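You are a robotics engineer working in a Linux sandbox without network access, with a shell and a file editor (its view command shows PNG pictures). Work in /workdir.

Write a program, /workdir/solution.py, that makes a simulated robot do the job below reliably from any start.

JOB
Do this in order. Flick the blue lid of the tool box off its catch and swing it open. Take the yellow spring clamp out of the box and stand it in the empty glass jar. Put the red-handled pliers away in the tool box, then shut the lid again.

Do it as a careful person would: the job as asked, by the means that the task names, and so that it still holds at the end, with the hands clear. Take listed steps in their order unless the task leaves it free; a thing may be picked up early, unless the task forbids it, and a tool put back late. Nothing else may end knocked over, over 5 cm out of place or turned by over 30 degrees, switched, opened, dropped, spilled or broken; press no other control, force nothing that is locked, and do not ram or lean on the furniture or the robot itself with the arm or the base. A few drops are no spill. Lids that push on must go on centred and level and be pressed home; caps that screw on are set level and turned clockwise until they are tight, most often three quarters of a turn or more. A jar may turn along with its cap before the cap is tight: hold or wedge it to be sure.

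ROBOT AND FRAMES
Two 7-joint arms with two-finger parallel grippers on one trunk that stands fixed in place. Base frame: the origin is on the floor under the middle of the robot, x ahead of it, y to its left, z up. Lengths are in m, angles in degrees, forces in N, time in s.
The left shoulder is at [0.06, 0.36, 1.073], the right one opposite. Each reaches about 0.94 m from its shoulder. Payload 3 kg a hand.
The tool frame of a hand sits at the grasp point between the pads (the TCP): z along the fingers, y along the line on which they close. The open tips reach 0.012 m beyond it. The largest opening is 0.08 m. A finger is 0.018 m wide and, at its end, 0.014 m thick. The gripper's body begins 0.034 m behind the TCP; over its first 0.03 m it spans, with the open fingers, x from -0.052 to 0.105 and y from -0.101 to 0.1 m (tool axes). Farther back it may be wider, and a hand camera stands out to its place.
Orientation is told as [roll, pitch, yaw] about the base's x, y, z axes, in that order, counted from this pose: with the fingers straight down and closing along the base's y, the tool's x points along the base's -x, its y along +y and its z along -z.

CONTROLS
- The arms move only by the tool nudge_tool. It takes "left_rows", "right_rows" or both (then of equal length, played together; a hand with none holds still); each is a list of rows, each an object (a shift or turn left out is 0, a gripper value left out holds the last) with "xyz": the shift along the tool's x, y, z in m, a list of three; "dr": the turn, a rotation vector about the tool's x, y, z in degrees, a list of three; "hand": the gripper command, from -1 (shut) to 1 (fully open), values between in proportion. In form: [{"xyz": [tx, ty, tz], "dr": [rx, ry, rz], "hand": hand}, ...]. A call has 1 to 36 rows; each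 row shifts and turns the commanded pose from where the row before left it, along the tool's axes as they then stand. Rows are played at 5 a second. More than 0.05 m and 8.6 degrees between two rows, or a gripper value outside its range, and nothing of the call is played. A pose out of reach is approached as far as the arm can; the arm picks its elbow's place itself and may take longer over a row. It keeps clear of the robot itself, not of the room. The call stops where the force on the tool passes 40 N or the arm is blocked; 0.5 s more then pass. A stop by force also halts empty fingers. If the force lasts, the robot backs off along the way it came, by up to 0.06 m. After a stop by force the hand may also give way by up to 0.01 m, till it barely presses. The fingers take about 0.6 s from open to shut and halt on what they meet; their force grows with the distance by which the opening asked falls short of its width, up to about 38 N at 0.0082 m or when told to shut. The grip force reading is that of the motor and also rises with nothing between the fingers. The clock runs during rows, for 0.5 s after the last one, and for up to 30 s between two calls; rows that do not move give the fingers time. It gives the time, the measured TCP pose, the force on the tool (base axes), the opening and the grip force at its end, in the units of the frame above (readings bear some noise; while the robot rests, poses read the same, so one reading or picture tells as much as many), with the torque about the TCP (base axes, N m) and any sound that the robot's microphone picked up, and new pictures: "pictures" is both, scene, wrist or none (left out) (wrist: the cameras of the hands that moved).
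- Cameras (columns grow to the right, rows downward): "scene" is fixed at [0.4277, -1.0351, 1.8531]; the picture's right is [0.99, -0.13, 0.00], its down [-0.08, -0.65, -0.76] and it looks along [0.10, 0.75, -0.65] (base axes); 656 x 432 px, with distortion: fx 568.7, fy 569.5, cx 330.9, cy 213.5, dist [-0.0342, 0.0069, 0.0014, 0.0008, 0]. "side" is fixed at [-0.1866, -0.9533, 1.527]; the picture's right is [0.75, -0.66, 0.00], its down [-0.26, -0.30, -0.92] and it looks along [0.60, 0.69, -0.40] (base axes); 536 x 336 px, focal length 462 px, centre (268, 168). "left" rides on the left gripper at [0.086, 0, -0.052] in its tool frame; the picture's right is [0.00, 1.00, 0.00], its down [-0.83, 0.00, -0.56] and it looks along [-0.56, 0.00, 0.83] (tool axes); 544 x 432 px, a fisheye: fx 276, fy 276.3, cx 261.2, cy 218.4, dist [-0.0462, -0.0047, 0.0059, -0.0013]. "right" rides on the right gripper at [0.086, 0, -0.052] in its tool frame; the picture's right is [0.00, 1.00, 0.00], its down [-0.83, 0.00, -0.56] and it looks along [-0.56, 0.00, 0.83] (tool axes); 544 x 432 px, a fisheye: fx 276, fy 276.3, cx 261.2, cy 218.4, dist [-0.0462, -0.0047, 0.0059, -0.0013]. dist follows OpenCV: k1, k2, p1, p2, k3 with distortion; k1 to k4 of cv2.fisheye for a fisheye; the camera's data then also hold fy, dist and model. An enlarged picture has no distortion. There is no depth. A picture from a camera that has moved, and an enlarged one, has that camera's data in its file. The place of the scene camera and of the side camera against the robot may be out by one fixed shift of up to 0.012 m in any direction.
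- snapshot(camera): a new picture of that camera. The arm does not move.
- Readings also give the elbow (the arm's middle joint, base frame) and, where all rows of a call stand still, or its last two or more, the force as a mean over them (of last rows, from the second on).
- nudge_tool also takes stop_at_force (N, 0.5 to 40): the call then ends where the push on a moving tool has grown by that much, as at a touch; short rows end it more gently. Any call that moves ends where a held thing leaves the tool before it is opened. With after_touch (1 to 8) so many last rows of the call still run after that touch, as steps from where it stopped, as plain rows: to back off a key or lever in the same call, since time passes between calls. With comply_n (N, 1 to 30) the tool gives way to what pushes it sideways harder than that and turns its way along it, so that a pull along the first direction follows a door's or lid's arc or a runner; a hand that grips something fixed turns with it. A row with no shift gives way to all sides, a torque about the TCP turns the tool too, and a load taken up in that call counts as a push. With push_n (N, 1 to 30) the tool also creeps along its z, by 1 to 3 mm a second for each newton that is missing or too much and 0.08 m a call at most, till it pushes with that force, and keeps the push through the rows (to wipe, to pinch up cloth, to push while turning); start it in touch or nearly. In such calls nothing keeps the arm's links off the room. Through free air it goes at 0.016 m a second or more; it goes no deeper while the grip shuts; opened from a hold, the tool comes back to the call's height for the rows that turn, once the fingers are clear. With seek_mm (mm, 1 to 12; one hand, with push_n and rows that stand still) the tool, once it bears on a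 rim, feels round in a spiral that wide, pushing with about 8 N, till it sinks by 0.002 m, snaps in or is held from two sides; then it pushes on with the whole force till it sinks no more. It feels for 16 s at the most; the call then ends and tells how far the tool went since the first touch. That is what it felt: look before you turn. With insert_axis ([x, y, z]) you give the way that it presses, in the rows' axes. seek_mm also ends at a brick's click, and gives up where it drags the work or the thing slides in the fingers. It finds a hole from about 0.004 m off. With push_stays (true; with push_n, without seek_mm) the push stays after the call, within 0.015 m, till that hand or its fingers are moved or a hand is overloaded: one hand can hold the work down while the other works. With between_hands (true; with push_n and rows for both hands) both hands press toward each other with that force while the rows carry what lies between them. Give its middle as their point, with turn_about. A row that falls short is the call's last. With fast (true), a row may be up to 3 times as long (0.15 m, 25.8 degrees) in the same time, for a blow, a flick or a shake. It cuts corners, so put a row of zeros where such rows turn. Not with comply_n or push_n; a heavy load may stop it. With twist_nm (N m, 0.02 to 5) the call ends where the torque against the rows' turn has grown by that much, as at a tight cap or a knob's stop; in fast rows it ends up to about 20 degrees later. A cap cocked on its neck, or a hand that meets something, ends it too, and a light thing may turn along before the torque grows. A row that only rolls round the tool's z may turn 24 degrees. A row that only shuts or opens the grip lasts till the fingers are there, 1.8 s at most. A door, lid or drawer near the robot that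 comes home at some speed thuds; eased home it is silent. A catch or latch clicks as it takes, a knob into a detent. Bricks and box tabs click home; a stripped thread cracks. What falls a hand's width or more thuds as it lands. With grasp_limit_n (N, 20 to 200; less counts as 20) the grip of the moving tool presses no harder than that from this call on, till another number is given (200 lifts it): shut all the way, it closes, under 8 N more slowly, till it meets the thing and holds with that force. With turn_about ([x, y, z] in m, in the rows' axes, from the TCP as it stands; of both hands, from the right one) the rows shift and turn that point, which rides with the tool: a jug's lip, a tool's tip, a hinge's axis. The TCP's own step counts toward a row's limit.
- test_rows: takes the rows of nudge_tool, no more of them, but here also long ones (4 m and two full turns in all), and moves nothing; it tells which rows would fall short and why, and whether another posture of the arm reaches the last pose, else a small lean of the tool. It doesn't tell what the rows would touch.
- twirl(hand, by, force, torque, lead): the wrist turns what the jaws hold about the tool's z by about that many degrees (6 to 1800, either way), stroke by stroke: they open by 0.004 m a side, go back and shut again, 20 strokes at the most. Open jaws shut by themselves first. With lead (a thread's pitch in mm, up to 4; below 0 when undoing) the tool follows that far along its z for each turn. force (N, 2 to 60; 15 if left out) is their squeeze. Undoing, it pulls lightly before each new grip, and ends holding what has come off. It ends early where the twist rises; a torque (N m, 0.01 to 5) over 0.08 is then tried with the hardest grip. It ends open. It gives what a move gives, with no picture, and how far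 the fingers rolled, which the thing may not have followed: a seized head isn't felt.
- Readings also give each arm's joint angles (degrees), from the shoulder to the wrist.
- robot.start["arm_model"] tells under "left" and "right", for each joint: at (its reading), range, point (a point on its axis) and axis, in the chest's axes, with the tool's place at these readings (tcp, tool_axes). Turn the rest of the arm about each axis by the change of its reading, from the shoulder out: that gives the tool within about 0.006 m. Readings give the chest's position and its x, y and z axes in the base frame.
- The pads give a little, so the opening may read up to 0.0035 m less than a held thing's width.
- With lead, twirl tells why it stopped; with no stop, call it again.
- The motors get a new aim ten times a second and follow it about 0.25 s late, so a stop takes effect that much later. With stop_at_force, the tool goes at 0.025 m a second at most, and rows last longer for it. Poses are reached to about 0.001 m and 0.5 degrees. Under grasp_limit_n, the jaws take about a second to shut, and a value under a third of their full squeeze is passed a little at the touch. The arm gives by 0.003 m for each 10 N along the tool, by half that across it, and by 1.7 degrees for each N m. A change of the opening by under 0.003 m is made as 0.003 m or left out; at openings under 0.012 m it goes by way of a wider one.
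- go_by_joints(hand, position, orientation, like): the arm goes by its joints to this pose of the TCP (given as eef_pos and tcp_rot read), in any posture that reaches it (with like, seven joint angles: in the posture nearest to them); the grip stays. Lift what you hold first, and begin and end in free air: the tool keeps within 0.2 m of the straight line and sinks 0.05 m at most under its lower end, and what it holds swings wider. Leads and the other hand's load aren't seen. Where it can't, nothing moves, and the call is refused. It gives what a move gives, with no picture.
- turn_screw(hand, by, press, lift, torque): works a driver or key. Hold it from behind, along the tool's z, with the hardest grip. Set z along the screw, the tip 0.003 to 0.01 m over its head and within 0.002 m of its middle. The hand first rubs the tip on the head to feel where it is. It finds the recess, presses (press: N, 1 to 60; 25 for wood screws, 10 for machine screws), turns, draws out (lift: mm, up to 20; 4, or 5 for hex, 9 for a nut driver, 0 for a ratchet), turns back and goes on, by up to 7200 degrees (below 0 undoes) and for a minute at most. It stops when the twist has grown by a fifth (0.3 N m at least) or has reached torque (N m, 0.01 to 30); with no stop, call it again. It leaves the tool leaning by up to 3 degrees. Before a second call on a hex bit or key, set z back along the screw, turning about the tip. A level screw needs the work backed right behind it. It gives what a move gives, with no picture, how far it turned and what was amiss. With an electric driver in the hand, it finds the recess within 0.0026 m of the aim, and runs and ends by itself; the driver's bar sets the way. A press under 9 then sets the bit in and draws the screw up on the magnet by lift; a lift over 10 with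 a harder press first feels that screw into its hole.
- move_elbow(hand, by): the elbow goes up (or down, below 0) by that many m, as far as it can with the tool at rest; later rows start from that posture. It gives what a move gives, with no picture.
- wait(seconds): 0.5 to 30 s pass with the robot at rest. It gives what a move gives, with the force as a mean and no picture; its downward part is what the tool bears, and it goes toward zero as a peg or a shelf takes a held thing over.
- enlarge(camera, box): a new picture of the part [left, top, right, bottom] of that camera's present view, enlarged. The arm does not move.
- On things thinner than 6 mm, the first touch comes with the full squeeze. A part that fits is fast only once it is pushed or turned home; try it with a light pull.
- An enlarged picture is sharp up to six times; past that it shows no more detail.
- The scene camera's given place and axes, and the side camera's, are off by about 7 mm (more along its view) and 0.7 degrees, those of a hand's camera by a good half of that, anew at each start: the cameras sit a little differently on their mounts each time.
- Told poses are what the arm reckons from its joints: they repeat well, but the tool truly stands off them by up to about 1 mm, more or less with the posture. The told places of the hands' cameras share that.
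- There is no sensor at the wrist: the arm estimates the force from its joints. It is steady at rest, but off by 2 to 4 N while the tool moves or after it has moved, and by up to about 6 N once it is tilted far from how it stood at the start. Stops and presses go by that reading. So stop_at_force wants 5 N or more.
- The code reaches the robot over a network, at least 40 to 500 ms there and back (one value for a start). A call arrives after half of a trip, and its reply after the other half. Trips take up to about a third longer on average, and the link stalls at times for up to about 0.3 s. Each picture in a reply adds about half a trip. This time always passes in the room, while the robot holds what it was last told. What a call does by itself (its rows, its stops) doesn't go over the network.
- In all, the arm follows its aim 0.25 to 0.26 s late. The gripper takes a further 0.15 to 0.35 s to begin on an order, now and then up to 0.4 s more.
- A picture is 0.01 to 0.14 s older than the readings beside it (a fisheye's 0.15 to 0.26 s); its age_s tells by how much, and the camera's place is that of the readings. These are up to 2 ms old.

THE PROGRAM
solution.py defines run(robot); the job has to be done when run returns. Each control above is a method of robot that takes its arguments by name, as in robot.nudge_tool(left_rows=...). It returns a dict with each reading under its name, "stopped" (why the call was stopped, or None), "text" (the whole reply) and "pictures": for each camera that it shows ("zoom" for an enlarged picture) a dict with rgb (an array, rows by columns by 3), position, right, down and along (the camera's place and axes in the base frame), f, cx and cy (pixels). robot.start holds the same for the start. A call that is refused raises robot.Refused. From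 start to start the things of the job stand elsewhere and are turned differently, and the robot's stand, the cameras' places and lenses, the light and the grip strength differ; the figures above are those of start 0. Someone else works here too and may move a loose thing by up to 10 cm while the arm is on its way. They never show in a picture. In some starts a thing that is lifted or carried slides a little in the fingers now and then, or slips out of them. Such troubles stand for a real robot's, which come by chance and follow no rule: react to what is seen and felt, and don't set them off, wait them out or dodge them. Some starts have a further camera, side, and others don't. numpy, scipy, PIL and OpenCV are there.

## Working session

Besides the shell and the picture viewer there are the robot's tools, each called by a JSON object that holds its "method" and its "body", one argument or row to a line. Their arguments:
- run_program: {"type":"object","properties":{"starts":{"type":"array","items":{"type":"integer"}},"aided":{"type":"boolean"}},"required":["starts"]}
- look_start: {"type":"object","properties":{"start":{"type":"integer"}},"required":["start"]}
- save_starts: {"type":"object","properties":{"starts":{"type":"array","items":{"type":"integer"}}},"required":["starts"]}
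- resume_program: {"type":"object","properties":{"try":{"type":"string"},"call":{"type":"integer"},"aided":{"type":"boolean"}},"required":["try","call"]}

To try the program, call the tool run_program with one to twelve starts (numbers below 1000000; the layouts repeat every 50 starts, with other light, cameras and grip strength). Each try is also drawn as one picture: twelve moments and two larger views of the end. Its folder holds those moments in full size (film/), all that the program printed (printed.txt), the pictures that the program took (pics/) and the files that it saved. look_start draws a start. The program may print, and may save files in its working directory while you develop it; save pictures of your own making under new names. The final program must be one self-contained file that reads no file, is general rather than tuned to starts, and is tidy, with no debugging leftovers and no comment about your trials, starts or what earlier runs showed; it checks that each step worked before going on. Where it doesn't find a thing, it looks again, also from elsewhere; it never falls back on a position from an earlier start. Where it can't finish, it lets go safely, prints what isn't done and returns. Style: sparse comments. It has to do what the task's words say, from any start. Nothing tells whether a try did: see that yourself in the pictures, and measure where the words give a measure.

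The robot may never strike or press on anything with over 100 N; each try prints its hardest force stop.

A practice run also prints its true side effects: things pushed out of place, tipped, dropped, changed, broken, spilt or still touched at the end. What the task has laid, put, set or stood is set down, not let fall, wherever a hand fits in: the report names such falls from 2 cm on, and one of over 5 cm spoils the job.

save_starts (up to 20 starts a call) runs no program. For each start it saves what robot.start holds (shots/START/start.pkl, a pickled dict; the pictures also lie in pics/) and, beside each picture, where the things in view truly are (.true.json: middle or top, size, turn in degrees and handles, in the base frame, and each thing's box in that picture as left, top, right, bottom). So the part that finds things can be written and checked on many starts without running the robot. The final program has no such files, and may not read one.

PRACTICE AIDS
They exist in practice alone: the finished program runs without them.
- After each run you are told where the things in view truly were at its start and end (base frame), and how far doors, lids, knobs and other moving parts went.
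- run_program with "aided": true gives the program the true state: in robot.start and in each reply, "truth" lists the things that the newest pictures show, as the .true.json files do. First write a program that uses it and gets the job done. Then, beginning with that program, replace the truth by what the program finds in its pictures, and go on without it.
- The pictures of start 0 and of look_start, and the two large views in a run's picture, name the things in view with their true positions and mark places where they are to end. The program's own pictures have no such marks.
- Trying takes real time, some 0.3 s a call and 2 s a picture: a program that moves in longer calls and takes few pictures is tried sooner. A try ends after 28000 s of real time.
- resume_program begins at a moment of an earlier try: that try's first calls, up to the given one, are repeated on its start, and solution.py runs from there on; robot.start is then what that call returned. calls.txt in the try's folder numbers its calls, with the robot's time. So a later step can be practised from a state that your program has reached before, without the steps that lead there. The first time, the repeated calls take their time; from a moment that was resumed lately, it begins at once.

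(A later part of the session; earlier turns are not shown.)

```bash
cd /workdir && cat src/30_arm.py src/40_hand.py src/50_plan.py
```

```text
# ---------------------------------------------------------------- arms

class Arm:
    """Kinematics of one arm, for many postures at a time, and balls that cover it."""

    def __init__(self, start, hand):
        model = start["arm_model"][hand]
        chest, origin = np.array(start["chest axes"], float).T, np.array(start["chest position"], float)
        self.zero = np.array(model["at"], float)
        self.low, self.high = np.array(model["range"], float).T
        self.points = np.array(model["point"]) @ chest.T + origin
        self.axes = unit(np.array(model["axis"]) @ chest.T)
        self.tcp = chest @ model["tcp"] + origin
        self.tool = chest @ np.array(model["tool_axes"]).T
        self.cross = np.cross(np.eye(3), self.axes[:, None])
        self.cover()

    def cover(self):
        shoulder, elbow, wrist = self.points[[1, 3, 5]]
        upper = self.axes[2] * np.sign(self.axes[2] @ (elbow - shoulder))
        fore = self.axes[4] * np.sign(self.axes[4] @ (wrist - elbow))
        finger = self.tool[:, 2]
        hub = self.tcp + finger * ((wrist - self.tcp) @ finger)
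        bulge = unit(np.cross(hub - wrist, finger))
        balls = [(3, shoulder + 0.25 * upper, 0.068)]
        balls += [(4, elbow + d * self.axes[3], 0.064) for d in (-0.055, 0, 0.055)]
        balls += [(5, wrist - d * fore + b * bulge, r) for d, b, r in (
            (0.29, 0, 0.064), (0.22, 0.005, 0.06), (0.16, 0.05, 0.05), (0.11, 0.085, 0.036),
            (0.06, 0.09, 0.038), (0, 0.08, 0.054), (0, 0.03, 0.055))]
        balls += [(6, wrist, 0.055)] + [(6, hub + d * finger, 0.052) for d in (-0.045, 0.01, 0.065)]
        self.link = np.array([b[0] for b in balls])
        self.centres = np.array([b[1] for b in balls])
        self.radii = np.array([b[2] for b in balls])

    def links(self, q):
        angle = np.radians(np.atleast_2d(q) - self.zero)[..., None, None]
        own = np.eye(3) + np.sin(angle) * self.cross + (1 - np.cos(angle)) * (self.cross @ self.cross)
        shift = self.points - np.einsum("nkij,kj->nki", own, self.points)
        turns, shifts = [np.tile(np.eye(3), (len(own), 1, 1))], [np.zeros((len(own), 3))]
        for k in range(7):
            shifts.append(shifts[-1] + np.einsum("nij,nj->ni", turns[-1], shift[:, k]))
            turns.append(turns[-1] @ own[:, k])
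        return np.stack(turns, 1), np.stack(shifts, 1)

    def forward(self, q):
        """TCP places, tool axes and Jacobians (turns weighted as 0.25 m a radian)."""
        turns, shifts = self.links(q)
        tcp = turns[:, 7] @ self.tcp + shifts[:, 7]
        points = np.einsum("nkij,kj->nki", turns[:, :7], self.points) + shifts[:, :7]
        axes = np.einsum("nkij,kj->nki", turns[:, :7], self.axes)
        jacobian = np.concatenate([np.cross(axes, tcp[:, None] - points), 0.25 * axes], -1)
        return tcp, turns[:, 7] @ self.tool, jacobian.transpose(0, 2, 1)

    def balls(self, q):
        turns, shifts = self.links(q)
        return (turns[:, self.link] @ self.centres[..., None])[..., 0] + shifts[:, self.link]

    def solve(self, position, axes, q, rounds):
        """Postures near q that reach the poses, and which of them got there."""
        q = np.atleast_2d(q).astype(float)
        for left in range(rounds, -1, -1):
            tcp, tool, jacobian = self.forward(q)
            turn = Rotation.from_matrix(axes @ tool.transpose(0, 2, 1)).as_rotvec()
            error = np.concatenate([position - tcp, 0.25 * turn], -1)
            size = np.linalg.norm(error, axis=1)
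            if not left or size.max() < 1e-4:
                return q, size < 5e-4
            square = jacobian @ jacobian.transpose(0, 2, 1) + 1e-4 * np.eye(6)
            step = np.degrees(np.einsum("nik,ni->nk", jacobian, np.linalg.solve(square, error[..., None])[..., 0]))
            step *= np.minimum(1, 20 / np.maximum(np.abs(step).max(1, keepdims=True), 1e-9))
            q = np.clip(q + step, self.low, self.high)

    def track(self, positions, axes, q):
        """Follows rows of poses (one row for each posture); gives the postures and which rows were kept to."""
        postures, kept = [], np.ones(len(q), bool)
        for k in range(positions.shape[1]):
            moved, there = self.solve(positions[:, k], axes[:, k], q, 5)
            kept &= there & (np.abs(moved - q).max(1) < 35)
            q = moved
            postures.append(q)
        return np.stack(postures, 1), kept

    def strain(self, q):
        """Grows near the joints' limits and near singular postures."""
        margin = np.minimum(q - self.low, self.high - q)
        weakest = np.linalg.svd(self.forward(q)[2], compute_uv=False)[:, -1]
        return (np.clip(1 - margin / 18, 0, 1) ** 2).sum(1) * 4 + np.clip(1 - weakest / 0.06, 0, 1) ** 2 * 4


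class Hand:
    """One arm of the robot with its gripper and camera."""

    BODY = np.array([[0, y, z, 0.031] for y in span(0.072, 0.036) for z in (-0.064, -0.1)]
                    + [[-0.034, y, -0.075, 0.02] for y in span(0.035, 0.035)]
                    + [[0.093, 0, -0.062, 0.018], [0.058, 0, -0.08, 0.012]])

    def __init__(self, robot, readings, side):
        self.robot, self.readings, self.side = robot, readings, side
        self.arm = Arm(readings, side)
        self.aim = self.pose()
        self.held = self.seat = None
        self.parked = False
        self.shut_lid_angle = 0.0
        self.mount, _ = find_mount(readings["pictures"][side], self.opening())

    def read(self, name):
        return np.array(self.readings[f"{self.side}_{name}"], float)

    def pose(self):
        return self.read("eef_pos"), rot("xyz", self.read("tcp_rot")) @ FINGERS_DOWN

    def joints(self):
        return self.read("joint angles")

    def opening(self):
        return float(self.read("opening"))

    def grips_something(self):
        return self.opening() > 0.012 and self.read("finger_force") > 3

    def heard(self, sound):
        return sound in self.readings["text"]

    def fingers(self, opening):
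        """Balls that cover the fingers and what they hold."""
        balls = [[0, side * (opening / 2 + y), z, radius] for side in (-1, 1)
                 for y, z, radius in ((0.007, 0.002, 0.01), (0.017, -0.022, 0.012))]
        if self.held:
            balls += [[*(self.seat[0] + self.seat[1] @ ball[:3]), ball[3]] for ball in self.held.balls]
        return np.array(balls)

    def view(self, picture):
        view = View(picture, self.mount)
        view.mask_gripper(self.pose(), self.opening())
        return view

    def look(self):
        reply = self.robot.snapshot(camera=self.side)
        return self.view(reply["pictures"][self.side])

    def note(self, reply):
        self.readings.update(reply)
        if reply["stopped"]:
            self.aim = self.pose()
        return reply["stopped"]

    def play(self, rows, **options):
        return self.note(self.robot.nudge_tool(**{f"{self.side}_rows": rows}, **options))

    def follow(self, poses, step=0.03, turn=7.0, **options):
        """Moves through the poses; gives why the arm stopped short, or None."""
        while poses:
            way = fill_in([self.aim, *poses], step, turn)
            part = way[:36]
            rows = [{"xyz": (before.T @ (end - start)).tolist(), "dr": turn_between(before, after).tolist()}
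                    for (start, before), (end, after) in itertools.pairwise([self.aim, *part])]
            self.aim = part[-1]
            stopped = self.play(rows, **options)
            # A springy thing that gives in the fingers can be reported as lost.
            if stopped and not ("left the tool" in stopped and self.grips_something()):
                return stopped
            poses = way[np.argmin([apart(pose, self.aim) for pose in part]) + 1 if stopped else 36:]
        return None

    def check(self, stopped):
        if self.held and not self.grips_something():
            lost, self.held = self.held, None
            raise Trouble(f"the {lost.name} slipped out of the fingers")
        if stopped:
            raise Trouble(f"the {self.side} arm {stopped}")

    def move(self, *poses, step=0.03, turn=7.0):
        """Moves through free air and makes sure of the last pose."""
        for _ in range(3):
            self.check(self.follow(poses, step, turn))
            if apart(self.pose(), poses[-1]) < 0.0035:
                return
            self.aim, poses = self.pose(), poses[-1:]
        if apart(self.pose(), poses[-1]) > 0.01:
            raise Trouble(f"the {self.side} arm fell short of its aim")

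    def feel(self, pose, force):
        """Goes toward the pose till it meets something; gives the distance that is left."""
        self.follow([pose], step=0.005, stop_at_force=force)
        return np.linalg.norm(self.pose()[0] - pose[0])

    @contextmanager
    def leaving_by(self, *poses):
        """Makes sure that the hand comes out of a tight place, whatever happens in it."""
        try:
            yield
        except Trouble:
            self.follow(poses, step=0.015)
            raise
        self.move(*poses, step=0.015)

    def grip(self, *openings):
        rows = [{"hand": opening / 0.04 - 1} for opening in openings]
        if self.play(rows + rows[-1:]):
            self.play(rows[-1:] * 2)
        return self.opening()

    def set_opening(self, opening):
        if abs(self.opening() - opening) > 0.002:
            self.grip(opening)

    def release(self, opening):
        self.held = None
        self.grip(*np.linspace(self.opening(), min(opening, FULL_OPENING), 5)[1:])

    def go_by_joints(self, q, pose=None):
        self.aim = pose or tuple(part[0] for part in self.arm.forward(q)[:2])
        angles = Rotation.from_matrix(self.aim[1] @ FINGERS_DOWN).as_euler("xyz", degrees=True)
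        try:
            reply = self.robot.go_by_joints(hand=self.side, position=self.aim[0].tolist(),
                                            orientation=angles.tolist(), like=q.tolist())
        except self.robot.Refused as refusal:
            self.aim = self.pose()
            raise Trouble(str(refusal)) from None
        self.check(self.note(reply))


# ---------------------------------------------------------------- keeping clear
# Blocks are x from, x to, y from, y to, z from, z to. The furniture is told from the box's place.

ROBOT = [[-0.2, 0.17, -0.5, 0.5, 0, 0.74], [-0.2, -0.07, -0.06, 0.06, 0, 2],
         [-0.01, 0.13, 0.29, 0.43, 0, 1.12], [-0.01, 0.13, -0.43, -0.29, 0, 1.12]]
COUNTER = [[-0.2, 0.45, -1.3, 0.8, 0.6, TABLE_Z]]
FURNITURE = [[0.45, 1, -2, 2, 0, 2], [-2, 1, 0.8, 1, 0, 2], [0.285, 0.45, -0.7, 0.8, 1.26, 1.45],
             [-0.7, -0.075, 0.555, 0.8, 1.03, 1.6], [-0.44, -0.36, 0.52, 0.56, 1.2, 1.4],
             [0.155, 0.42, -0.085, 0.265, 0.82, 1.06], [0.1, 0.42, -0.63, -0.135, 0.82, 0.905],
             [0.08, 0.12, 0.43, 0.72, 0.82, 0.88], [0.2, 0.35, 0.38, 0.78, 0.82, 0.96],
             [0, 0.4, -1.2, -0.85, 0.82, 1.25]]
BOX_WALLS = [[-0.102, -0.094, -0.197, 0.197, TABLE_Z, BOX_RIM], [0.094, 0.11, -0.197, 0.197, TABLE_Z, BOX_RIM],
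             [-0.102, 0.11, 0.189, 0.197, TABLE_Z, BOX_RIM], [-0.102, 0.11, -0.197, -0.189, TABLE_Z, BOX_RIM]]
LID = [[-0.22, 0, -0.198, 0.198, 0, 0.06], [-0.125, -0.085, -0.08, 0.08, 0.06, 0.09]]
JAR = [[-0.042, 0.042, -0.042, 0.042, TABLE_Z, JAR_RIM]]
JAR_UNSEEN = [[-0.19, 0.1, -0.72, -0.22, TABLE_Z, JAR_RIM]]
CLAMP_IN_JAR = [[-0.04, 0.04, -0.04, 0.04, JAR_RIM, 1.0]]


@dataclass
class Way:
    """A row of tool poses that would do a step; cost says how little it is liked."""
    poses: list
    cost: float = 0.0
    note: object = None


class Planner:
    """Picks hands, postures and routes that keep the arms clear of the room and of each other."""

    def __init__(self, hands):
        self.hands = hands
        self.things = {}
        self.random = np.random.default_rng(0)
        self.put("robot", ROBOT, (np.zeros(3), np.eye(3)))

    def put(self, name, blocks, pose):
        self.things[name] = (np.array(blocks, float).reshape(-1, 3, 2), pose)

    def distances(self, points, names):
        nearest = np.full(points.shape[:-1], 1.0, np.float32)
        for name in names:
            blocks, (origin, axes) = self.things[name]
            inside = ((points - origin) @ axes).astype(np.float32)
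            for block in blocks.astype(np.float32):
                beyond = np.maximum(np.maximum(block[:, 0] - inside, inside - block[:, 1]), 0)
                nearest = np.minimum(nearest, np.sqrt(np.einsum("...i,...i", beyond, beyond)))
        return nearest

    def from_other_arm(self, hand, points):
        other = next(h for h in self.hands if h is not hand)
        position, axes = other.pose()
        parts = np.vstack([other.BODY, other.fingers(other.opening())])
        centres = np.vstack([other.arm.balls(other.joints())[0], position + parts[:, :3] @ axes.T])
        radii = np.concatenate([other.arm.radii, parts[:, 3]]) + 0.02
        return (cdist(points.reshape(-1, 3), centres) - radii).min(1).reshape(points.shape[:-1])

    def clearance(self, hand, points, radii, skip):
        nearest = self.distances(points, set(self.things) - set(skip))
        if "other arm" not in skip:
            nearest = np.minimum(nearest, self.from_other_arm(hand, points))
        return (nearest - radii).min(-1)

    def arm_clearance(self, hand, q, skip=()):
        balls = hand.arm.balls(q.reshape(-1, 7))
        return self.clearance(hand, balls, hand.arm.radii + 0.004, skip).reshape(q.shape[:-1])

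    def tool_clearance(self, hand, positions, axes, opening, touch=(), skip=()):
        """The fingers and their load may touch some things; others are skipped altogether."""
        result = np.inf
        for parts, left_out in ((hand.BODY, skip), (hand.fingers(opening), (*touch, *skip))):
            points = positions[..., None, :] + parts[:, :3] @ np.swapaxes(axes, -1, -2)
            result = np.minimum(result, self.clearance(hand, points, parts[:, 3], left_out))
        return result

    def rank(self, ways, hands, opening=None, touch=(), skip=(), margin=0.0):
        """The ways that can be done, best first, each with a hand and a first posture for it."""
        positions, axes = stacked([way.poses[:1] + fill_in(way.poses, 0.05, 15) for way in ways])
        options = []
        for hand in hands:
            room = self.tool_clearance(hand, positions, axes, hand.opening() if opening is None else opening,
                                       (*touch, "counter"), skip).min(1)
            cost = np.array([way.cost for way in ways]) + crowding(room - margin)
            liked = np.argsort(cost)[:min(60, np.isfinite(cost).sum())]
            if not len(liked):
                continue
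            arm, now = hand.arm, hand.joints()
            direct, kept = arm.track(*stacked([fill_in([hand.aim, ways[k].poses[0]], 0.05, 15) for k in liked]),
                                     np.tile(now, (len(liked), 1)))
            which = np.concatenate([liked[kept], np.resize(liked, 900)])
            seeds = np.vstack([direct[kept, -1], self.random.uniform(arm.low + 15, arm.high - 15, (900, 7))])
            detour = (np.arange(len(which)) >= kept.sum()) * (3.0 if hand.held else 1.5) + hand.parked
            first, there = arm.solve(positions[which, 0], axes[which, 0], seeds, 30)
            if not there.any():
                continue
            which, first, detour = which[there], first[there], detour[there]
            q, kept = arm.track(positions[which], axes[which], first)
            total = (cost[which] + detour + 0.012 * np.abs(first - now).max(1) + np.where(kept, 0, np.inf)
                     + arm.strain(q.reshape(-1, 7)).reshape(len(q), -1).max(1)
                     + 2 * crowding(self.arm_clearance(hand, q, skip).min(1)))
            options += [(total[k], ways[which[k]], hand, first[k]) for k in np.flatnonzero(np.isfinite(total))]
        if not options:
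            raise OutOfReach("no arm can get there without touching something")
        return [option[1:] for option in sorted(options, key=lambda option: option[0])]

    def best_hand(self, ways, skip=(), **options):
        return self.rank(ways, self.hands, skip=(*skip, "other arm"), **options)[0][1]

    def bring(self, hand, ways, **options):
        """Brings the hand to the start of the best way that it has a route to."""
        tried = []
        for way, _, posture in self.rank(ways, [hand], **options):
            if len(tried) < 8 and all(np.abs(posture - other).max() > 30 for other in tried):
                if self.travel(hand, way.poses[0], posture):
                    return way
                tried.append(posture)
        raise Trouble(f"no clear route for the {hand.side} arm")

    def route_clearance(self, hand, q):
        positions, axes, _ = hand.arm.forward(q.reshape(-1, 7))
        tool = self.tool_clearance(hand, positions, axes, hand.opening()).reshape(q.shape[:-1])
        return np.minimum(tool, self.arm_clearance(hand, q)), positions.reshape(*q.shape[:-1], 3)

    def travel(self, hand, pose, goal):
        """Moves the hand to the pose, with its arm in about the goal posture; False if no route is clear."""
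        now = hand.joints()
        ends, _ = self.route_clearance(hand, np.array([now, goal]))
        q, kept = hand.arm.track(*stacked([fill_in([hand.aim, pose], 0.02, 7)]), now[None])
        if kept[0] and np.abs(q[0, -1] - goal).max() < 15:
            if self.route_clearance(hand, q[0])[0].min() > min(0.015, ends.min() - 0.004):
                hand.move(pose, step=0.025 if hand.held else 0.04)
                return True
        share = np.linspace(0, 1, 41)
        needed = np.minimum(0.03, np.minimum(ends[0] + 0.2 * share, ends[1] + 0.2 * (1 - share)) - 0.004)
        for vias, spread in ((1, 15), (1, 40), (2, 30), (2, 55), (3, 45), (3, 70)):
            nodes = np.tile(np.linspace(now, goal, vias + 2), (250, 1, 1))
            nodes[1:, 1:-1] += self.random.normal(0, spread, (249, vias, 7)) * self.random.random((249, 1, 1))
            nodes[:, 1:-1] = np.clip(nodes[:, 1:-1], hand.arm.low + 5, hand.arm.high - 5)
            weights = np.clip(1 - np.abs(share[:, None] * (vias + 1) - np.arange(vias + 2)), 0, 1)
            room, positions = self.route_clearance(hand, weights @ nodes)
            length = np.linalg.norm(np.diff(positions, axis=1), axis=2).sum(1)
            cost = length + 0.003 * np.abs(np.diff(nodes, axis=1)).max(2).sum(1) + 0.1 * crowding(room[:, 3:-3].min(1))
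            if hand.held:
                cost += 10 * self.distances(positions * [1, 1, 0] + TABLE_Z * UP, ("counter",)).max(1)
            cost = np.where((room > needed).all(1), cost, np.inf)
            if np.isfinite(cost.min()):
                stops = [start + (end - start) * part for start, end in itertools.pairwise(nodes[cost.argmin()])
                         for part in np.linspace(0, 1, int(np.abs(end - start).max() / 40) + 2)[1:]]
                for stop in stops[:-1]:
                    hand.go_by_joints(stop)
                hand.go_by_joints(goal, pose)
                return True
        return False


def stacked(rows):
    """Rows of poses as arrays of one length."""
    longest = max(map(len, rows))
    rows = [row + row[-1:] * (longest - len(row)) for row in rows]
    return np.array([[pose[0] for pose in row] for row in rows]), np.array([[pose[1] for pose in row] for row in rows])


def crowding(clearance):
    return np.where(clearance > 0, 0.03 / (np.abs(clearance) + 0.004), np.inf)
```

```bash
cd /workdir && cat -n src/60_job.py | sed -n 1,300p
```

```text
     1	# ---------------------------------------------------------------- the job
     2	
     3	FACING = np.array([[0.0, 0.0, 1.0], [0.0, -1.0, 0.0], [1.0, 0.0, 0.0]])
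     4	FLIPPED = np.diag([1.0, -1.0, -1.0])
     5	AJAR, HALF_OPEN = 2.2, 60.0
     6	LID_ROOM = -0.014
     7	AT_LID = {"touch": ("box",), "skip": ("lid",)}
     8	# The hand's pitch with the lid shut and with it open, and how little each pair is liked.
     9	PITCHES = {(shut, wide): abs(shut) / 10 + abs(wide - 47) / 25 for shut in (0, -15, -28) for wide in (16, 31, 47, 63)}
    10	# Lifted by its handles, the clamp sags to about this angle.
    11	CLAMP_SAG = 25.0
    12	JAR_STATIONS = (-0.38, -0.52, -0.26, 0.38, 0.52)
    13	CLAMP_STATIONS = (0.0, -0.36, -0.52, -0.24, 0.36)
    14	PLIERS_STATIONS = (0.36, 0.0, 0.5, 0.26, -0.36)
    15	
    16	
    17	def hand_pose(thing, seat):
    18	    """The hand's pose that brings a thing, seated so in it, to the pose given."""
    19	    axes = thing[1] @ seat[1].T
    20	    return thing[0] - axes @ seat[0], axes
    21	
    22	
    23	def spots_on(where, xs, ys):
    24	    return place(where, lattice(np.arange(*xs, 0.004), np.arange(*ys, 0.004), [0]))[:, :2]
    25	
    26	
    27	def at_height(spots, z):
    28	    return np.pad(spots, ((0, 0), (0, 1)), constant_values=z)
    29	
    30	
    31	class Job:
    32	    def __init__(self, robot):
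    33	        self.robot = robot
    34	        readings = dict(robot.start)
    35	        self.hands = [Hand(robot, readings, side) for side in HANDS]
    36	        self.planner = Planner(self.hands)
    37	        self.room = self.box = self.home = self.jar = None
    38	        self.lid = 0.0
    39	        self.clamp_taken = self.pliers_laid = False
    40	
    41	    # -- moving about
    42	
    43	    def holder(self):
    44	        return next((hand for hand in self.hands if hand.held), None)
    45	
    46	    def reach(self, ways, hand=None, **options):
    47	        """Brings a hand to the start of the best of the ways, with the other arm out of the way."""
    48	        hand = hand or self.holder() or self.planner.best_hand(ways, **options)
    49	        for other in self.hands:
    50	            if other is not hand:
    51	                self.park(other)
    52	        hand.parked = False
    53	        way = self.planner.bring(hand, ways, **options)
    54	        if "opening" in options:
    55	            hand.set_opening(options["opening"])
    56	        return hand, way
    57	
    58	    def park(self, hand):
    59	        if hand.parked:
    60	            return
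    61	        side = 1 if hand.side == "left" else -1
    62	        ways = [Way([(spot, rot("z", yaw) @ FINGERS_DOWN)], -8 * np.linalg.norm(spot[:2] - self.box[:2]))
    63	                for spot in lattice([0.3, 0.36, 0.42], side * np.array([0.2, 0.3, 0.4]), [1.17, 1.27])
    64	                for yaw in (-45, 0, 45)]
    65	        self.planner.bring(hand, ways)
    66	        hand.parked = True
    67	
    68	    # -- looking
    69	
    70	    def note_room(self, where):
    71	        self.room = np.array(where)
    72	        for name, blocks in (("counter", COUNTER), ("furniture", FURNITURE)):
    73	            self.planner.put(name, blocks, pose_at(where, np.zeros(3), np.eye(3)))
    74	
    75	    def note_box(self, where, lid):
    76	        self.box, self.lid = np.array(where), lid
    77	        self.planner.put("box", BOX_WALLS, pose_at(where, np.zeros(3), np.eye(3)))
    78	        self.planner.put("lid", LID, pose_at(where, HINGE, rot("y", lid)))
    79	
    80	    def note_jar(self, spot, blocks=JAR):
    81	        self.jar = spot
    82	        self.planner.put("jar", blocks, pose_at([*spot, self.room[2]], np.zeros(3), np.eye(3)))
    83	
    84	    def counter_spots(self):
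    85	        spots = spots_on(self.room, (-0.19, 0.14), (-0.76, 0.76))
    86	        return spots[(np.abs(local(self.box, at_height(spots, 0))[:, :2]) > [0.108, 0.2]).any(1)]
    87	
    88	    def see_box(self, hand, *looks):
    89	        """Takes the box's place from a new picture; each look is a set of edges with a lid angle."""
    90	        view = hand.look()
    91	        for (edges, lid), reach in itertools.product(looks, (0.028, 0.11)):
    92	            where, angle, agree = fit_box(view, self.box, lid, edges, reach)
    93	            if agree > 0.35:
    94	                self.note_box(where, angle)
    95	                return view
    96	        raise Trouble("the tool box does not look as it should")
    97	
    98	    def see_jar(self, view):
    99	        spots = self.counter_spots()
   100	        spots = spots[self.planner.distances(at_height(spots, 0.85), ("box", "furniture")) > 0.03]
   101	        if self.jar is not None:
   102	            spots = spots[np.linalg.norm(spots - self.jar, axis=1) < 0.16]
   103	        spot, match = find_jar(view, spots, 0.004)
   104	        return spot if match > 0.05 else None
   105	
   106	    def see_tool(self, view, tool, floor):
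   107	        spots = spots_on(self.box, (-0.095, 0.095), (-0.19, 0.19)) if floor == BOX_FLOOR else self.counter_spots()
   108	        where, match = find_lying(view, tool, floor, spots)
   109	        return where if match > 0.55 else None
   110	
   111	    def see_held(self, hand):
   112	        view = hand.look()
   113	        seat, match = find_held(view, hand.held, hand.pose(), hand.seat)
   114	        if match < 0.35:
   115	            name = hand.held.name
   116	            self.lay_on_counter(hand)
   117	            raise Trouble(f"the {name} sat askew in the fingers")
   118	        hand.seat = seat
   119	        return view
   120	
   121	    def look_into_box(self, hand=None):
   122	        ways = [Way([pose_at(self.box, [-0.005, 0, z], rot("y", -lean) @ FINGERS_DOWN)], lean / 20 + 10 * abs(z - 1.06))
   123	                for z in (1.04, 1.06, 1.09) for lean in (0, 15)]
   124	        hand, _ = self.reach(ways, hand)
   125	        return self.see_box(hand, (FROM_ABOVE, WIDE_OPEN))
   126	
   127	    def look_at_counter(self, y):
   128	        """A picture from above this station along the counter, or None if no hand gets there."""
   129	        ways = [Way([pose_at(self.room, [x, y, 1.12], rot("z", yaw) @ rot("y", -lean) @ FINGERS_DOWN)],
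   130	                    abs(yaw) / 60 + lean / 30) for x in (-0.12, -0.06) for yaw in span(90, 45) for lean in (0, 20, 40)]
   131	        try:
   132	            return self.reach(ways)[0].look()
   133	        except OutOfReach:
   134	            return None
   135	
   136	    def locate_jar(self):
   137	        self.jar = None
   138	        self.planner.put("jar", JAR_UNSEEN, pose_at(self.room, np.zeros(3), np.eye(3)))
   139	        for view in filter(None, map(self.look_at_counter, JAR_STATIONS)):
   140	            spot = self.see_jar(view)
   141	            if spot is not None:
   142	                return self.note_jar(spot)
   143	        raise Trouble("the jar cannot be found")
   144	
   145	    def locate(self, tool, stations, hand=None):
   146	        """Where the tool lies, and on which floor; station 0 is over the box."""
   147	        for y in stations:
   148	            view = self.look_at_counter(y) if y else self.look_into_box(hand)
   149	            for floor in (TABLE_Z,) if y else (BOX_FLOOR, TABLE_Z):
   150	                where = view and self.see_tool(view, tool, floor)
   151	                if where is not None:
   152	                    return where, floor
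   153	        raise Trouble(f"the {tool.name} cannot be found")
   154	
   155	    def survey(self):
   156	        for turn in (0, 35, -70, 35):
   157	            for hand in self.hands if turn else ():
   158	                hand.move((hand.aim[0], rot("z", turn) @ hand.aim[1]))
   159	            views = [hand.look() for hand in self.hands]
   160	            where, match = find_shut_box(views)
   161	            if match > 0.3:
   162	                break
   163	        else:
   164	            raise Trouble("the tool box is not in sight")
   165	        self.note_room(where)
   166	        self.note_box(where, 0.0)
   167	        spot = self.see_jar(views[0])
   168	        self.locate_jar() if spot is None else self.note_jar(spot)
   169	
   170	    # -- the lid
   171	
   172	    def facing(self, x, z, pitch=0.0):
   173	        return pose_at(self.box, [x, 0, z], rot("y", pitch) @ FACING)
   174	
   175	    def front_pose(self):
   176	        return self.facing(-0.19, 0.965)
   177	
   178	    def flick_poses(self):
   179	        return [self.facing(-0.135, 0.885), self.facing(-0.114, 0.885), self.facing(-0.112, 0.975)]
   180	
   181	    def tab_pose(self, angle, pitches, off=0.0, where=None):
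   182	        """The pose that pinches the tab by its ends with the lid at this angle, or stands so far off it."""
   183	        axes = rot("y", pitches[0] + (pitches[1] - pitches[0]) * angle / WIDE_OPEN) @ FACING
   184	        point = on_lid(TAB - [off, 0, 0], angle) - axes @ [-0.0055, 0, 0.008]
   185	        return pose_at(self.box if where is None else where, point, axes)
   186	
   187	    def over_lid_pose(self, pitches):
   188	        return shifted(self.tab_pose(WIDE_OPEN, pitches, 0.025), rot("z", self.box[2]) @ [-0.055, 0, 0])
   189	
   190	    def swing_poses(self, start, end, pitches, low_place, high_place):
   191	        """The tab's arc; the box is slid from one place to the other while the lid is low."""
   192	        return [self.tab_pose(angle, pitches, where=low_place + (high_place - low_place) * np.clip((angle - 3) / 9, 0, 1))
   193	                for angle in np.linspace(start, end, 36)]
   194	
   195	    def roomy_place(self):
   196	        """Where the box has to stand for its lid to open without meeting what is behind it."""
   197	        pull = min(0.0, LID_ROOM - local(self.room, [*self.box[:2], 0])[0])
   198	        return np.append(place(self.box, [pull, 0, 0])[:2], self.box[2])
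   199	
   200	    def home_place(self):
   201	        return self.box + np.append(np.clip(self.home[:2] - self.box[:2], -0.03, 0.03), 0)
   202	
   203	    def opening_poses(self, pitches):
   204	        return self.swing_poses(AJAR, WIDE_OPEN - 1, pitches, self.box, self.roomy_place())
   205	
   206	    def closing_poses(self, pitches):
   207	        return self.swing_poses(self.lid, 3, pitches, self.home_place(), self.box)
   208	
   209	    def see_front(self, hand):
   210	        self.see_box(hand, (FROM_FRONT, 1.0), (FROM_ABOVE, WIDE_OPEN))
   211	
   212	    def latched(self, hand):
   213	        return self.lid < hand.shut_lid_angle + AJAR / 2
   214	
   215	    def face_box(self, to_open=False):
   216	        """Looks at the catch from in front; if to open it, from a posture that will do for flick and swing."""
   217	        for _ in range(3):
   218	            before, flick = self.box, [self.front_pose(), *self.flick_poses()]
   219	            if to_open:
   220	                ways = [Way(flick + self.opening_poses(pitches), cost) for pitches, cost in PITCHES.items()] + [Way(flick, 8.0)]
   221	            else:
   222	                ways = [Way(flick[:1])] + [Way([self.facing(-0.165, 0.955, pitch)], 1.0) for pitch in (0, -15, -28)]
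   223	            hand, _ = self.reach(ways, opening=0.0, **AT_LID)
   224	            self.see_front(hand)
   225	            if np.linalg.norm(self.box[:2] - before[:2]) < 0.03:
   226	                break
   227	        return hand
   228	
   229	    def flick(self, hand, stroke):
   230	        before, under, above = self.flick_poses()
   231	        hand.move(before, step=0.02)
   232	        hand.move(under, step=0.005)
   233	        with hand.leaving_by(self.facing(-0.146, 0.93), self.front_pose()):
   234	            rise = under[1].T @ (above[0] - under[0])
   235	            count = round(np.linalg.norm(rise) / stroke)
   236	            hand.aim = above
   237	            hand.play([{"xyz": (rise / count).tolist()}] * count, fast=True)
   238	            hand.follow([self.facing(-0.1145, 0.958), self.facing(-0.116, 0.93)], step=0.005, stop_at_force=15)
   239	        self.see_front(hand)
   240	
   241	    @contextmanager
   242	    def pinching_tab(self, hand, angle, pitches):
   243	        hand.move(self.tab_pose(angle, pitches, 0.025))
   244	        try:
   245	            hand.feel(self.tab_pose(angle, pitches), 10)
   246	            if not 0.066 < hand.grip(0.0) < 0.074:
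   247	                raise Trouble("the fingers missed the lid's tab")
   248	            yield
   249	        finally:
   250	            hand.grip(FULL_OPENING)
   251	            hand.follow([shifted(hand.aim, 0.025 * unit(hand.aim[0] - place(self.box, HINGE)))], step=0.01)
   252	
   253	    def raise_lid(self):
   254	        ways = [Way([self.tab_pose(AJAR, pitches, 0.045), *self.opening_poses(pitches), self.over_lid_pose(pitches)], cost, pitches)
   255	                for pitches, cost in PITCHES.items()]
   256	        hand, way = self.reach(ways, opening=FULL_OPENING, **AT_LID)
   257	        self.see_box(hand, (FROM_FRONT, AJAR))
   258	        with self.pinching_tab(hand, AJAR, way.note):
   259	            hand.check(hand.follow(self.opening_poses(way.note), step=0.02))
   260	            self.note_box(self.roomy_place(), WIDE_OPEN)
   261	        hand.move(self.over_lid_pose(way.note))
   262	        self.see_box(hand, (OVER_OPEN_LID, WIDE_OPEN))
   263	
   264	    def open_lid(self):
   265	        self.note_box(self.box, 0.0)
   266	        hand = self.face_box(to_open=True)
   267	        if self.home is None:
   268	            self.home = self.box
   269	            self.lid = hand.shut_lid_angle = np.clip(self.lid, -0.6, 0.6)
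   270	            if np.linalg.norm(self.box[:2] - self.room[:2]) < 0.03:
   271	                self.note_room(self.box)
   272	        for stroke in (0.045, 0.09, 0.09):
   273	            if self.latched(hand):
   274	                self.flick(hand, stroke)
   275	        if self.latched(hand):
   276	            raise Trouble("the lid stays on its catch")
   277	        if self.lid < HALF_OPEN:
   278	            self.raise_lid()
   279	
   280	    def lower_lid(self):
   281	        ways = [Way([self.over_lid_pose(pitches), *self.closing_poses(pitches)], cost, pitches) for pitches, cost in PITCHES.items()]
   282	        hand, way = self.reach(ways, opening=FULL_OPENING, **AT_LID)
   283	        self.see_box(hand, (OVER_OPEN_LID, WIDE_OPEN))
   284	        with self.pinching_tab(hand, self.lid, way.note):
   285	            hand.check(hand.follow(self.closing_poses(way.note), step=0.02))
   286	            self.note_box(self.home_place(), AJAR)
   287	            for angle in (1.5, 0.5, -0.5, -1.3, -2.1):
   288	                if hand.heard("click") or hand.follow([self.tab_pose(angle, way.note)], step=0.002):
   289	                    break
   290	            hand.follow([self.tab_pose(0.5, way.note)], step=0.002)
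   291	
   292	    def press_lid(self):
   293	        ways = [Way([self.facing(-0.07, z, pitch) for z in (1.06, 0.99)], (90 - pitch) / 30) for pitch in (45, 60, 75, 90)]
   294	        hand, way = self.reach(ways, opening=0.0, touch=("lid",))
   295	        with hand.leaving_by(way.poses[0]):
   296	            hand.follow(way.poses[1:], step=0.003, stop_at_force=35)
   297	
   298	    def shut_lid(self):
   299	        try:
   300	            self.lower_lid() if self.lid > HALF_OPEN else self.press_lid()
```

```bash
cd /workdir && cat -n src/60_job.py | sed -n 300,570p; cat dev/hooks.py; cat dev/tr.sh; ls dev runs | head -150
```

```text
   300	            self.lower_lid() if self.lid > HALF_OPEN else self.press_lid()
   301	        finally:
   302	            self.note_box(self.box, AJAR)
   303	            hand = self.face_box()
   304	        if not self.latched(hand):
   305	            raise Trouble("the lid has not latched")
   306	
   307	    # -- taking and leaving things
   308	
   309	    def grasp_ways(self, tool, where, floor):
   310	        sides, skews = ((0,), (0,)) if tool is CLAMP else ((0, 180), (0, -10, 10))
   311	        slants = [*itertools.product(skews, span(20, 5)), *itertools.product((0,), (-44, -36, -28, 28, 36, 44))]
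   312	        ways = []
   313	        for side, (skew, lean), more in itertools.product(sides, slants, (0, 15)):
   314	            flat = rot("z", where[2] + skew)
   315	            axes, raised = (flat @ rot("y", a) @ rot("z", side) @ FLIPPED for a in (lean, lean + np.copysign(more, lean)))
   316	            lowest = 0.012 * np.cos(np.radians(lean)) + 0.009 * abs(np.sin(np.radians(lean)))
   317	            grasp = np.array([*where[:2], floor + max(lowest + 0.002, tool.thickness / 2 + 0.0045)]), axes
   318	            hanging = flat @ rot("y", CLAMP_SAG if tool is CLAMP else 0)
   319	            seat = axes.T @ UP * (floor + tool.thickness / 2 - grasp[0][2]), axes.T @ hanging
   320	            # The clamp's handles flare: the fingers come down where it is narrower and slide back.
   321	            landing = shifted(grasp, flat[:, 0] * (0.007 if tool is CLAMP else 0.0))
   322	            ways.append(Way([backed((grasp[0], raised), 0.14), shifted(grasp, 0.05 * UP), landing, grasp],
   323	                            (abs(lean) + abs(skew) + more / 3) / 6, seat))
   324	        return ways
   325	
   326	    def hook_ways(self, where):
   327	        """Ways to draw a tool toward free room, with the fingers set in line between its handles."""
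   328	        free = place(self.room, [-0.06, 0.38 * np.sign(local(self.room, [*where[:2], 0])[1]), 0])
   329	        away = np.sign(local(where, free)[1])
   330	        ways = []
   331	        for lean, side in itertools.product((0, 12, 24), (90, -90)):
   332	            axes = rot("x", -away * lean) @ rot("z", side) @ FLIPPED
   333	            start, end = (pose_at(where, [-0.03, away * y, TABLE_Z + 0.016], axes) for y in (0, 0.075))
   334	            ways.append(Way([backed(start, 0.14), backed(start, 0.05), start, end, backed(end, 0.14)], lean / 8))
   335	        return ways
   336	
   337	    def hover(self, tool, where, floor, ways_to, hand, opening):
   338	        """Comes down over the tool in two stages, following it if it has been moved."""
   339	        for _ in range(4):
   340	            chosen, way = self.reach(ways_to(where), hand, opening=opening)
   341	            for stage in (0, 1):
   342	                if stage:
   343	                    chosen.move(way.poses[1])
   344	                before, where = where, self.see_tool(chosen.look(), tool, floor)
   345	                if where is None or np.linalg.norm(where[:2] - before[:2]) > 0.008 or abs(wrap(where[2] - before[2])) > 5:
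   346	                    break
   347	                way.poses = [pose_at(where, local(before, p), rot("z", -before[2]) @ axes) for p, axes in way.poses]
   348	            else:
   349	                return chosen, way
   350	            chosen.move(way.poses[0])
   351	            if where is None:
   352	                raise Trouble(f"the {tool.name} went out of sight")
   353	        raise Trouble(f"the {tool.name} would not stay put")
   354	
   355	    def take(self, tool, where, floor, hand):
   356	        hand, way = self.hover(tool, where, floor, lambda seen: self.grasp_ways(tool, seen, floor), hand, FULL_OPENING)
   357	        top, low, landing, grasp = way.poses
   358	        with hand.leaving_by(low, top):
   359	            hand.move(shifted(landing, 0.028 * UP), step=0.015)
   360	            if hand.feel(landing, 12) > 0.005:
   361	                raise Trouble(f"the fingers landed on the {tool.name}")
   362	            if tool is CLAMP:
   363	                hand.follow([grasp], step=0.003)
   364	            hand.grip(*tool.closing)
   365	            if not hand.grips_something() or abs(hand.opening() - tool.width) > 0.007:
   366	                hand.grip(FULL_OPENING)
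   367	                raise Trouble(f"the fingers missed the {tool.name}")
   368	            hand.held, hand.seat = tool, way.note
   369	        self.see_held(hand)
   370	        return hand
   371	
   372	    def draw_aside(self, tool, where):
   373	        hand, way = self.hover(tool, where, TABLE_Z, self.hook_ways, None, 0.02)
   374	        start, end = way.poses[2:4]
   375	        hand.move(backed(start, 0.025), step=0.015)
   376	        if hand.feel(start, 10) < 0.005:
   377	            hand.follow([end], step=0.005, stop_at_force=15)
   378	        hand.move(backed(hand.aim, 0.14))
   379	
   380	    def pick_up(self, tool, stations, hand=None):
   381	        """Finds the tool and takes it, first making room round it if need be; None if it is stuck in the box."""
   382	        for _ in range(4):
   383	            where, floor = self.locate(tool, stations, hand)
   384	            if tool is PLIERS and floor == BOX_FLOOR and self.pliers_laid:
   385	                return None
   386	            try:
   387	                return self.take(tool, where, floor, hand)
   388	            except OutOfReach:
   389	                if floor == BOX_FLOOR:
   390	                    return None
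   391	                self.draw_aside(tool, where)
   392	                y = local(self.room, [*where[:2], 0])[1]
   393	                stations = sorted(stations, key=lambda station: abs(station - y))
   394	        raise Trouble(f"no hand fits round the {tool.name}")
   395	
   396	    def lay_down(self, hand, way):
   397	        top, down = way.poses
   398	        with hand.leaving_by(top):
   399	            left = hand.feel(shifted(down, -0.003 * UP), 9)
   400	            hand.check(None)
   401	            if left > 0.02:
   402	                raise Trouble(f"the {hand.held.name} met something on the way down")
   403	            hand.release(hand.opening() + 0.016)
   404	
   405	    def lay_on_counter(self, hand):
   406	        ways = []
   407	        for x, y, yaw in lattice([-0.08, -0.04], [-0.46, -0.36, 0.36, 0.42], np.arange(0, 360, 30)):
   408	            where = np.array([*place(self.room, [x, y, 0])[:2], self.room[2] + yaw])
   409	            down = hand_pose(pose_at(where, (TABLE_Z + hand.held.thickness / 2) * UP, np.eye(3)), hand.seat)
   410	            by_jar = self.jar is not None and np.linalg.norm(self.jar - where[:2]) < 0.17
   411	            by_pliers = hand.held is CLAMP and y > 0
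   412	            ways.append(Way([shifted(down, 0.14 * UP), down], 20 * (by_jar or by_pliers) + 10 * np.linalg.norm(down[0] - hand.aim[0])))
   413	        self.lay_down(*self.reach(ways, hand))
   414	
   415	    # -- the clamp
   416	
   417	    def over_jar(self, seat, heading, tip_z):
   418	        axes = rot("z", heading) @ STANDING
   419	        return hand_pose((np.array([*self.jar, tip_z]) - axes @ CLAMP_TIP, axes), seat)
   420	
   421	    def jar_ways(self, seat):
   422	        ways = []
   423	        for heading, side in itertools.product(self.room[2] + span(120, 15), (-1, 1)):
   424	            watch = pose_at([*self.jar, heading], [-0.02, 0.075 * side, 1.1], rot("y", -25) @ FINGERS_DOWN)
   425	            down = [self.over_jar(seat, heading, z) for z in (JAR_RIM + 0.02, JAR_FLOOR + 0.008)]
   426	            ways.append(Way([watch, *down, shifted(down[1], rot("z", heading) @ [-0.05, 0, 0])], 0, heading))
   427	        return ways
   428	
   429	    def clamp_stands(self):
   430	        ways = [Way([pose_at([*self.jar, heading], [-0.07, 0, 1.03], rot("y", -55) @ FINGERS_DOWN)])
   431	                for heading in self.room[2] + span(60, 15)]
   432	        return standing_match(self.reach(ways)[0].look(), self.jar) > 0.2
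   433	
   434	    def take_clamp(self):
   435	        hand = self.planner.best_hand(self.jar_ways((np.zeros(3), rot("y", -CLAMP_SAG) @ FLIPPED)), skip=("jar",))
   436	        if self.pick_up(CLAMP, CLAMP_STATIONS, hand) is None:
   437	            raise Trouble("no hand fits round the clamp")
   438	        self.clamp_taken = True
   439	        hand.move(shifted(hand.aim, (1.08 - hand.aim[0][2]) * UP), step=0.02)
   440	        return hand
   441	
   442	    def aim_at_jar(self, hand):
   443	        """Hangs the clamp just over the jar's mouth; gives the hand's heading."""
   444	        for _ in range(6):
   445	            heading = self.reach(self.jar_ways(hand.seat), hand, skip=("jar",))[1].note
   446	            before, spot = self.jar, self.see_jar(self.see_held(hand))
   447	            if spot is None:
   448	                self.locate_jar()
   449	                continue
   450	            self.note_jar(spot)
   451	            if np.linalg.norm(spot - before) > 0.02:
   452	                continue
   453	            for height in (0.025, 0.006):
   454	                hand.move(self.over_jar(hand.seat, heading, JAR_RIM + height), step=0.02, turn=5)
   455	                view = self.see_held(hand)
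   456	            spot, match = find_jar(view, self.jar + lattice(span(0.016, 0.002), span(0.016, 0.002)), 0.002)
   457	            if match > 0.025 and np.linalg.norm(spot - self.jar) < 0.008:
   458	                return heading
   459	            hand.move(shifted(hand.aim, 0.04 * UP))
   460	        raise Trouble("the jar would not stay put")
   461	
   462	    def stand_clamp(self, hand, heading):
   463	        above, through, deep = (self.over_jar(hand.seat, heading, z) for z in (JAR_RIM + 0.02, 0.86, JAR_FLOOR + 0.012))
   464	        left = hand.feel(through, 8)
   465	        hand.check(None)
   466	        if left > 0.008:
   467	            hand.move(above, step=0.01)
   468	            raise Trouble("the clamp does not go into the jar")
   469	        # Its handles are wider than the mouth: squeezed, and taken higher a second time, they let it down to the floor.
   470	        hand.grip(0.0)
   471	        hand.feel(deep, 8)
   472	        hand.release(FULL_OPENING)
   473	        with hand.leaving_by(shifted(deep, rot("z", heading) @ [-0.055, 0, 0.014])):
   474	            hand.follow([shifted(deep, 0.018 * UP)], step=0.006)
   475	            hand.grip(0.0)
   476	            hand.feel(shifted(deep, 0.002 * UP), 7)
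   477	            hand.release(FULL_OPENING)
   478	        self.note_jar(self.jar, JAR + CLAMP_IN_JAR)
   479	        with hand.leaving_by(shifted(hand.aim, 0.12 * UP)):
   480	            if standing_match(hand.look(), self.jar) < 0.2:
   481	                raise Trouble("the clamp does not stand in the jar")
   482	
   483	    def move_clamp(self):
   484	        if self.jar is None:
   485	            self.locate_jar()
   486	        hand = self.holder()
   487	        if hand is None and self.clamp_taken and self.clamp_stands():
   488	            return self.note_jar(self.jar, JAR + CLAMP_IN_JAR)
   489	        hand = hand or self.take_clamp()
   490	        self.stand_clamp(hand, self.aim_at_jar(hand))
   491	
   492	    # -- the pliers
   493	
   494	    def stowing_ways(self, seat):
   495	        """The hand fits the box only when turned well across it."""
   496	        ways = []
   497	        for turn, half, x in itertools.product((-50, -42, -34, 34, 42, 50), (0, 180), span(0.028, 0.004)):
   498	            down = hand_pose(pose_at(self.box, [x, 0, BOX_FLOOR + PLIERS.thickness / 2], rot("z", turn + half)), seat)
   499	            ways.append(Way([shifted(down, 0.19 * UP), down]))
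   500	        return ways
   501	
   502	    def aim_at_box(self, hand):
   503	        """Brings the pliers over their place in the box; None if the hand won't fit as they sit in it."""
   504	        self.look_into_box(hand)
   505	        for _ in range(3):
   506	            try:
   507	                way = self.reach(self.stowing_ways(hand.seat), hand, margin=0.005)[1]
   508	            except OutOfReach:
   509	                break
   510	            before = hand.seat
   511	            self.see_held(hand)
   512	            if apart(before, hand.seat) < 0.016:
   513	                return way
   514	        return None
   515	
   516	    def stow_pliers(self):
   517	        for _ in range(3):
   518	            hand = self.holder() or self.pick_up(PLIERS, PLIERS_STATIONS)
   519	            if hand is None:
   520	                return
   521	            way = self.aim_at_box(hand)
   522	            if way is None:
   523	                self.lay_on_counter(hand)
   524	                continue
   525	            self.lay_down(hand, way)
   526	            self.pliers_laid = True
   527	            if self.see_tool(hand.look(), PLIERS, BOX_FLOOR) is not None:
   528	                return
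   529	        raise Trouble("the pliers cannot be brought into the box")
   530	
   531	    # -- ending
   532	
   533	    def let_go(self):
   534	        hand = self.holder()
   535	        with suppress(Trouble):
   536	            if hand:
   537	                self.lay_on_counter(hand)
   538	        if hand and hand.held:
   539	            hand.feel(shifted(hand.aim, (TABLE_Z + 0.012 - hand.aim[0][2]) * UP), 8)
   540	            hand.release(FULL_OPENING)
   541	            hand.follow([backed(hand.aim, 0.12)], step=0.015, stop_at_force=15)
   542	
   543	    def stand_clear(self):
   544	        for hand in self.hands if self.box is not None else ():
   545	            with suppress(Trouble):
   546	                self.park(hand)
   547	
   548	
   549	def attempt(name, step):
   550	    for _ in range(6):
   551	        try:
   552	            step()
   553	            return True
   554	        except Trouble as trouble:
   555	            print(f"Trying to {name}: {trouble}.")
   556	    return False
   557	
   558	
   559	def run(robot):
   560	    job = Job(robot)
   561	    steps = [("find the tool box and the jar", job.survey), ("open the lid", job.open_lid),
   562	             ("stand the clamp in the jar", job.move_clamp), ("put the pliers in the box", job.stow_pliers),
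   563	             ("shut the lid", job.shut_lid)]
   564	    while steps and attempt(*steps[0]):
   565	        steps.pop(0)
   566	    job.let_go()
   567	    job.stand_clear()
   568	    print("Not done: " + ", ".join(name for name, _ in steps) + "." if steps else "Done.")


# ================= DEV HOOKS
import pickle, time, traceback
np.set_printoptions(precision=4, suppress=True, linewidth=220)
_log = []
_out = print
_tracefile = open("trace.txt", "w")
def print(*a):
    if str(a[0]).startswith(("Trying", "Not done", "Done")): _out(f"[{_state.get('calls')}]", *a)
    _out(" ".join(map(str, a)).replace("np.float64", "").replace("np.float32", "").replace("array", ""), file=_tracefile, flush=True)
_state = {"n": 0, "last": None, "robot": None}
_NAMES = ("tool box", "tool box lid", "preserving jar", "pliers", "spring clamp")
def _truth(r):
    return {t["name"]: t for t in r.get("truth") or [] if t["name"] in _NAMES and "centre" in t}
_seen = {}
def _brief(T):
    out = []
    for k, v in T.items():
        line = f"{k.split()[-1]}: {v['centre']} " + " ".join(f"{a[:4]}={v[a]}" for a in ("yaw", "tilt", "now", "foot_top_z") if a in v)
        if _seen.get(k) != line: out.append(line)
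        _seen[k] = line
    return "; ".join(out)
class _Spy:
    def __init__(s, robot):
        s._r = robot; s.start = robot.start; s.Refused = robot.Refused; s.calls = 0
    def __getattr__(s, name):
        f = getattr(s._r, name)
        def g(**k):
            r = f(**k); s.calls += 1; _state['calls'] = s.calls
            h = k.get("hand") or k.get("camera") or ("left" if "left_rows" in k else "right")
            _state["last"] = r
            if name in ("snapshot", "enlarge"):
                print(f"[{s.calls}] look {h}", _brief(_truth(r)))
            else:
                extra = [l for l in r["text"].split("\n") if not l.startswith(("left", "right", "chest", "clock"))]
                print(f"[{s.calls}] {name[:5]} {h} t={r['clock']}", r[h + "_eef_pos"], r[h + "_tcp_rot"], "F", r[h + "_ft_force"], "op", r[h + "_opening"], r[h + "_finger_force"], "q", [round(x) for x in r[h + "_joint angles"]], *extra)
            return r
        return g
def _wrap_finder(name):
    f = globals()[name]
    def g(view, *a):
        out = f(view, *a)
        if not isinstance(view, list) and hasattr(view, "tag"):
            _log.append((name, view.tag, [x.name if isinstance(x, Tool) else x for x in a], out))
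        print("   >", name, getattr(view, "tag", ""), [x.name for x in a if isinstance(x, Tool)], out if name != "find_held" else (out[0][0], Rotation.from_matrix(out[0][1] @ FLIPPED).as_euler("YZX", degrees=True), out[1]))
        return out
    globals()[name] = g
for _n in ("find_shut_box", "fit_box", "find_jar", "find_lying", "find_held", "standing_match"):
    _wrap_finder(_n)
_look = Hand.look
def _look2(self):
    v = _look(self); _state["n"] += 1; v.tag = _state["n"]
    r = _state["last"]; p = dict(r["pictures"][self.side]); p["rgb"] = cv2.imencode(".png", p["rgb"])[1]
    _log.append(("view", v.tag, dict(picture=p, mount=self.mount, pose=self.pose(), opening=self.opening(), truth=_truth(r), side=self.side)))
    return v
Hand.look = _look2
def _trace(cls, name):
    f = getattr(cls, name)
    def g(self, *a, **k):
        t = time.process_time()
        if cls is Job: print("==", name)
        out = f(self, *a, **k)
        if name == "travel": print("   travel", a[0].side, a[2].round(), out)
        return out
    setattr(cls, name, g)
_trace(Planner, "travel")
for _n in dir(Job):
    if _n in ("open_lid", "flick", "raise_lid", "lower_lid", "press_lid", "shut_lid", "take_clamp", "move_clamp", "aim_at_jar", "stand_clamp", "clamp_stands", "stow_pliers", "aim_at_box", "draw_aside", "hover", "locate", "locate_jar", "lay_on_counter", "lay_down", "survey", "let_go"):
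        _trace(Job, _n)
_run = run
def run(robot):
    try:
        _run(_Spy(robot))
    except Exception:
        _out(traceback.format_exc().strip().split("\n")[-1]); print(traceback.format_exc())
    finally:
        pickle.dump(_log, open("log.pkl", "wb"))
#!/bin/bash
# tr.sh run from to
grep -v '^  File\|^    [a-z_~^]\|^Traceback' /workdir/runs/$1/trace.txt | awk -v a="${2:-0}" -v b="${3:-9999}" '{ if (match($0,/^\[[0-9]+\]/)) n=substr($0,2,RLENGTH-2)+0; if (n>=a && n<=b) print }' | sed -e 's/; the commanded pose is now the measured one//; s/  */ /g; s/ (the readings are from after the stop)//' | cut -c1-${W:-260}
dev:
base0.py
build.sh
calib.py
cam.py
e1.py
e10.py
e11.py
e12.py
e13.py
e14.py
e15.py
e16.py
e2.py
e3.py
e4.py
e5.py
e6.py
e7.py
e8.py
e9.py
env.py
fake.py
fakeall.sh
hooks.py
kin.py
lay.py
logs.py
mont.py
mounts.pkl
summ.py
tr.sh
x1.py

runs:
004_start0
005_start0
006_start0
007_start0
008_start0
009_start0
010_start0
011_start0
011_start2
011_start7
012_start0
013_start0
014_start0
015_start0
016_start0
017_start0
018_start0
019_start0
020_start0
021_start0
022_start0
023_start2
023_start22
023_start27
023_start3
023_start43
023_start45
024_start0
025_start27
026_start27
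027_start27
028_start22
028_start3
028_start43
028_start45
```

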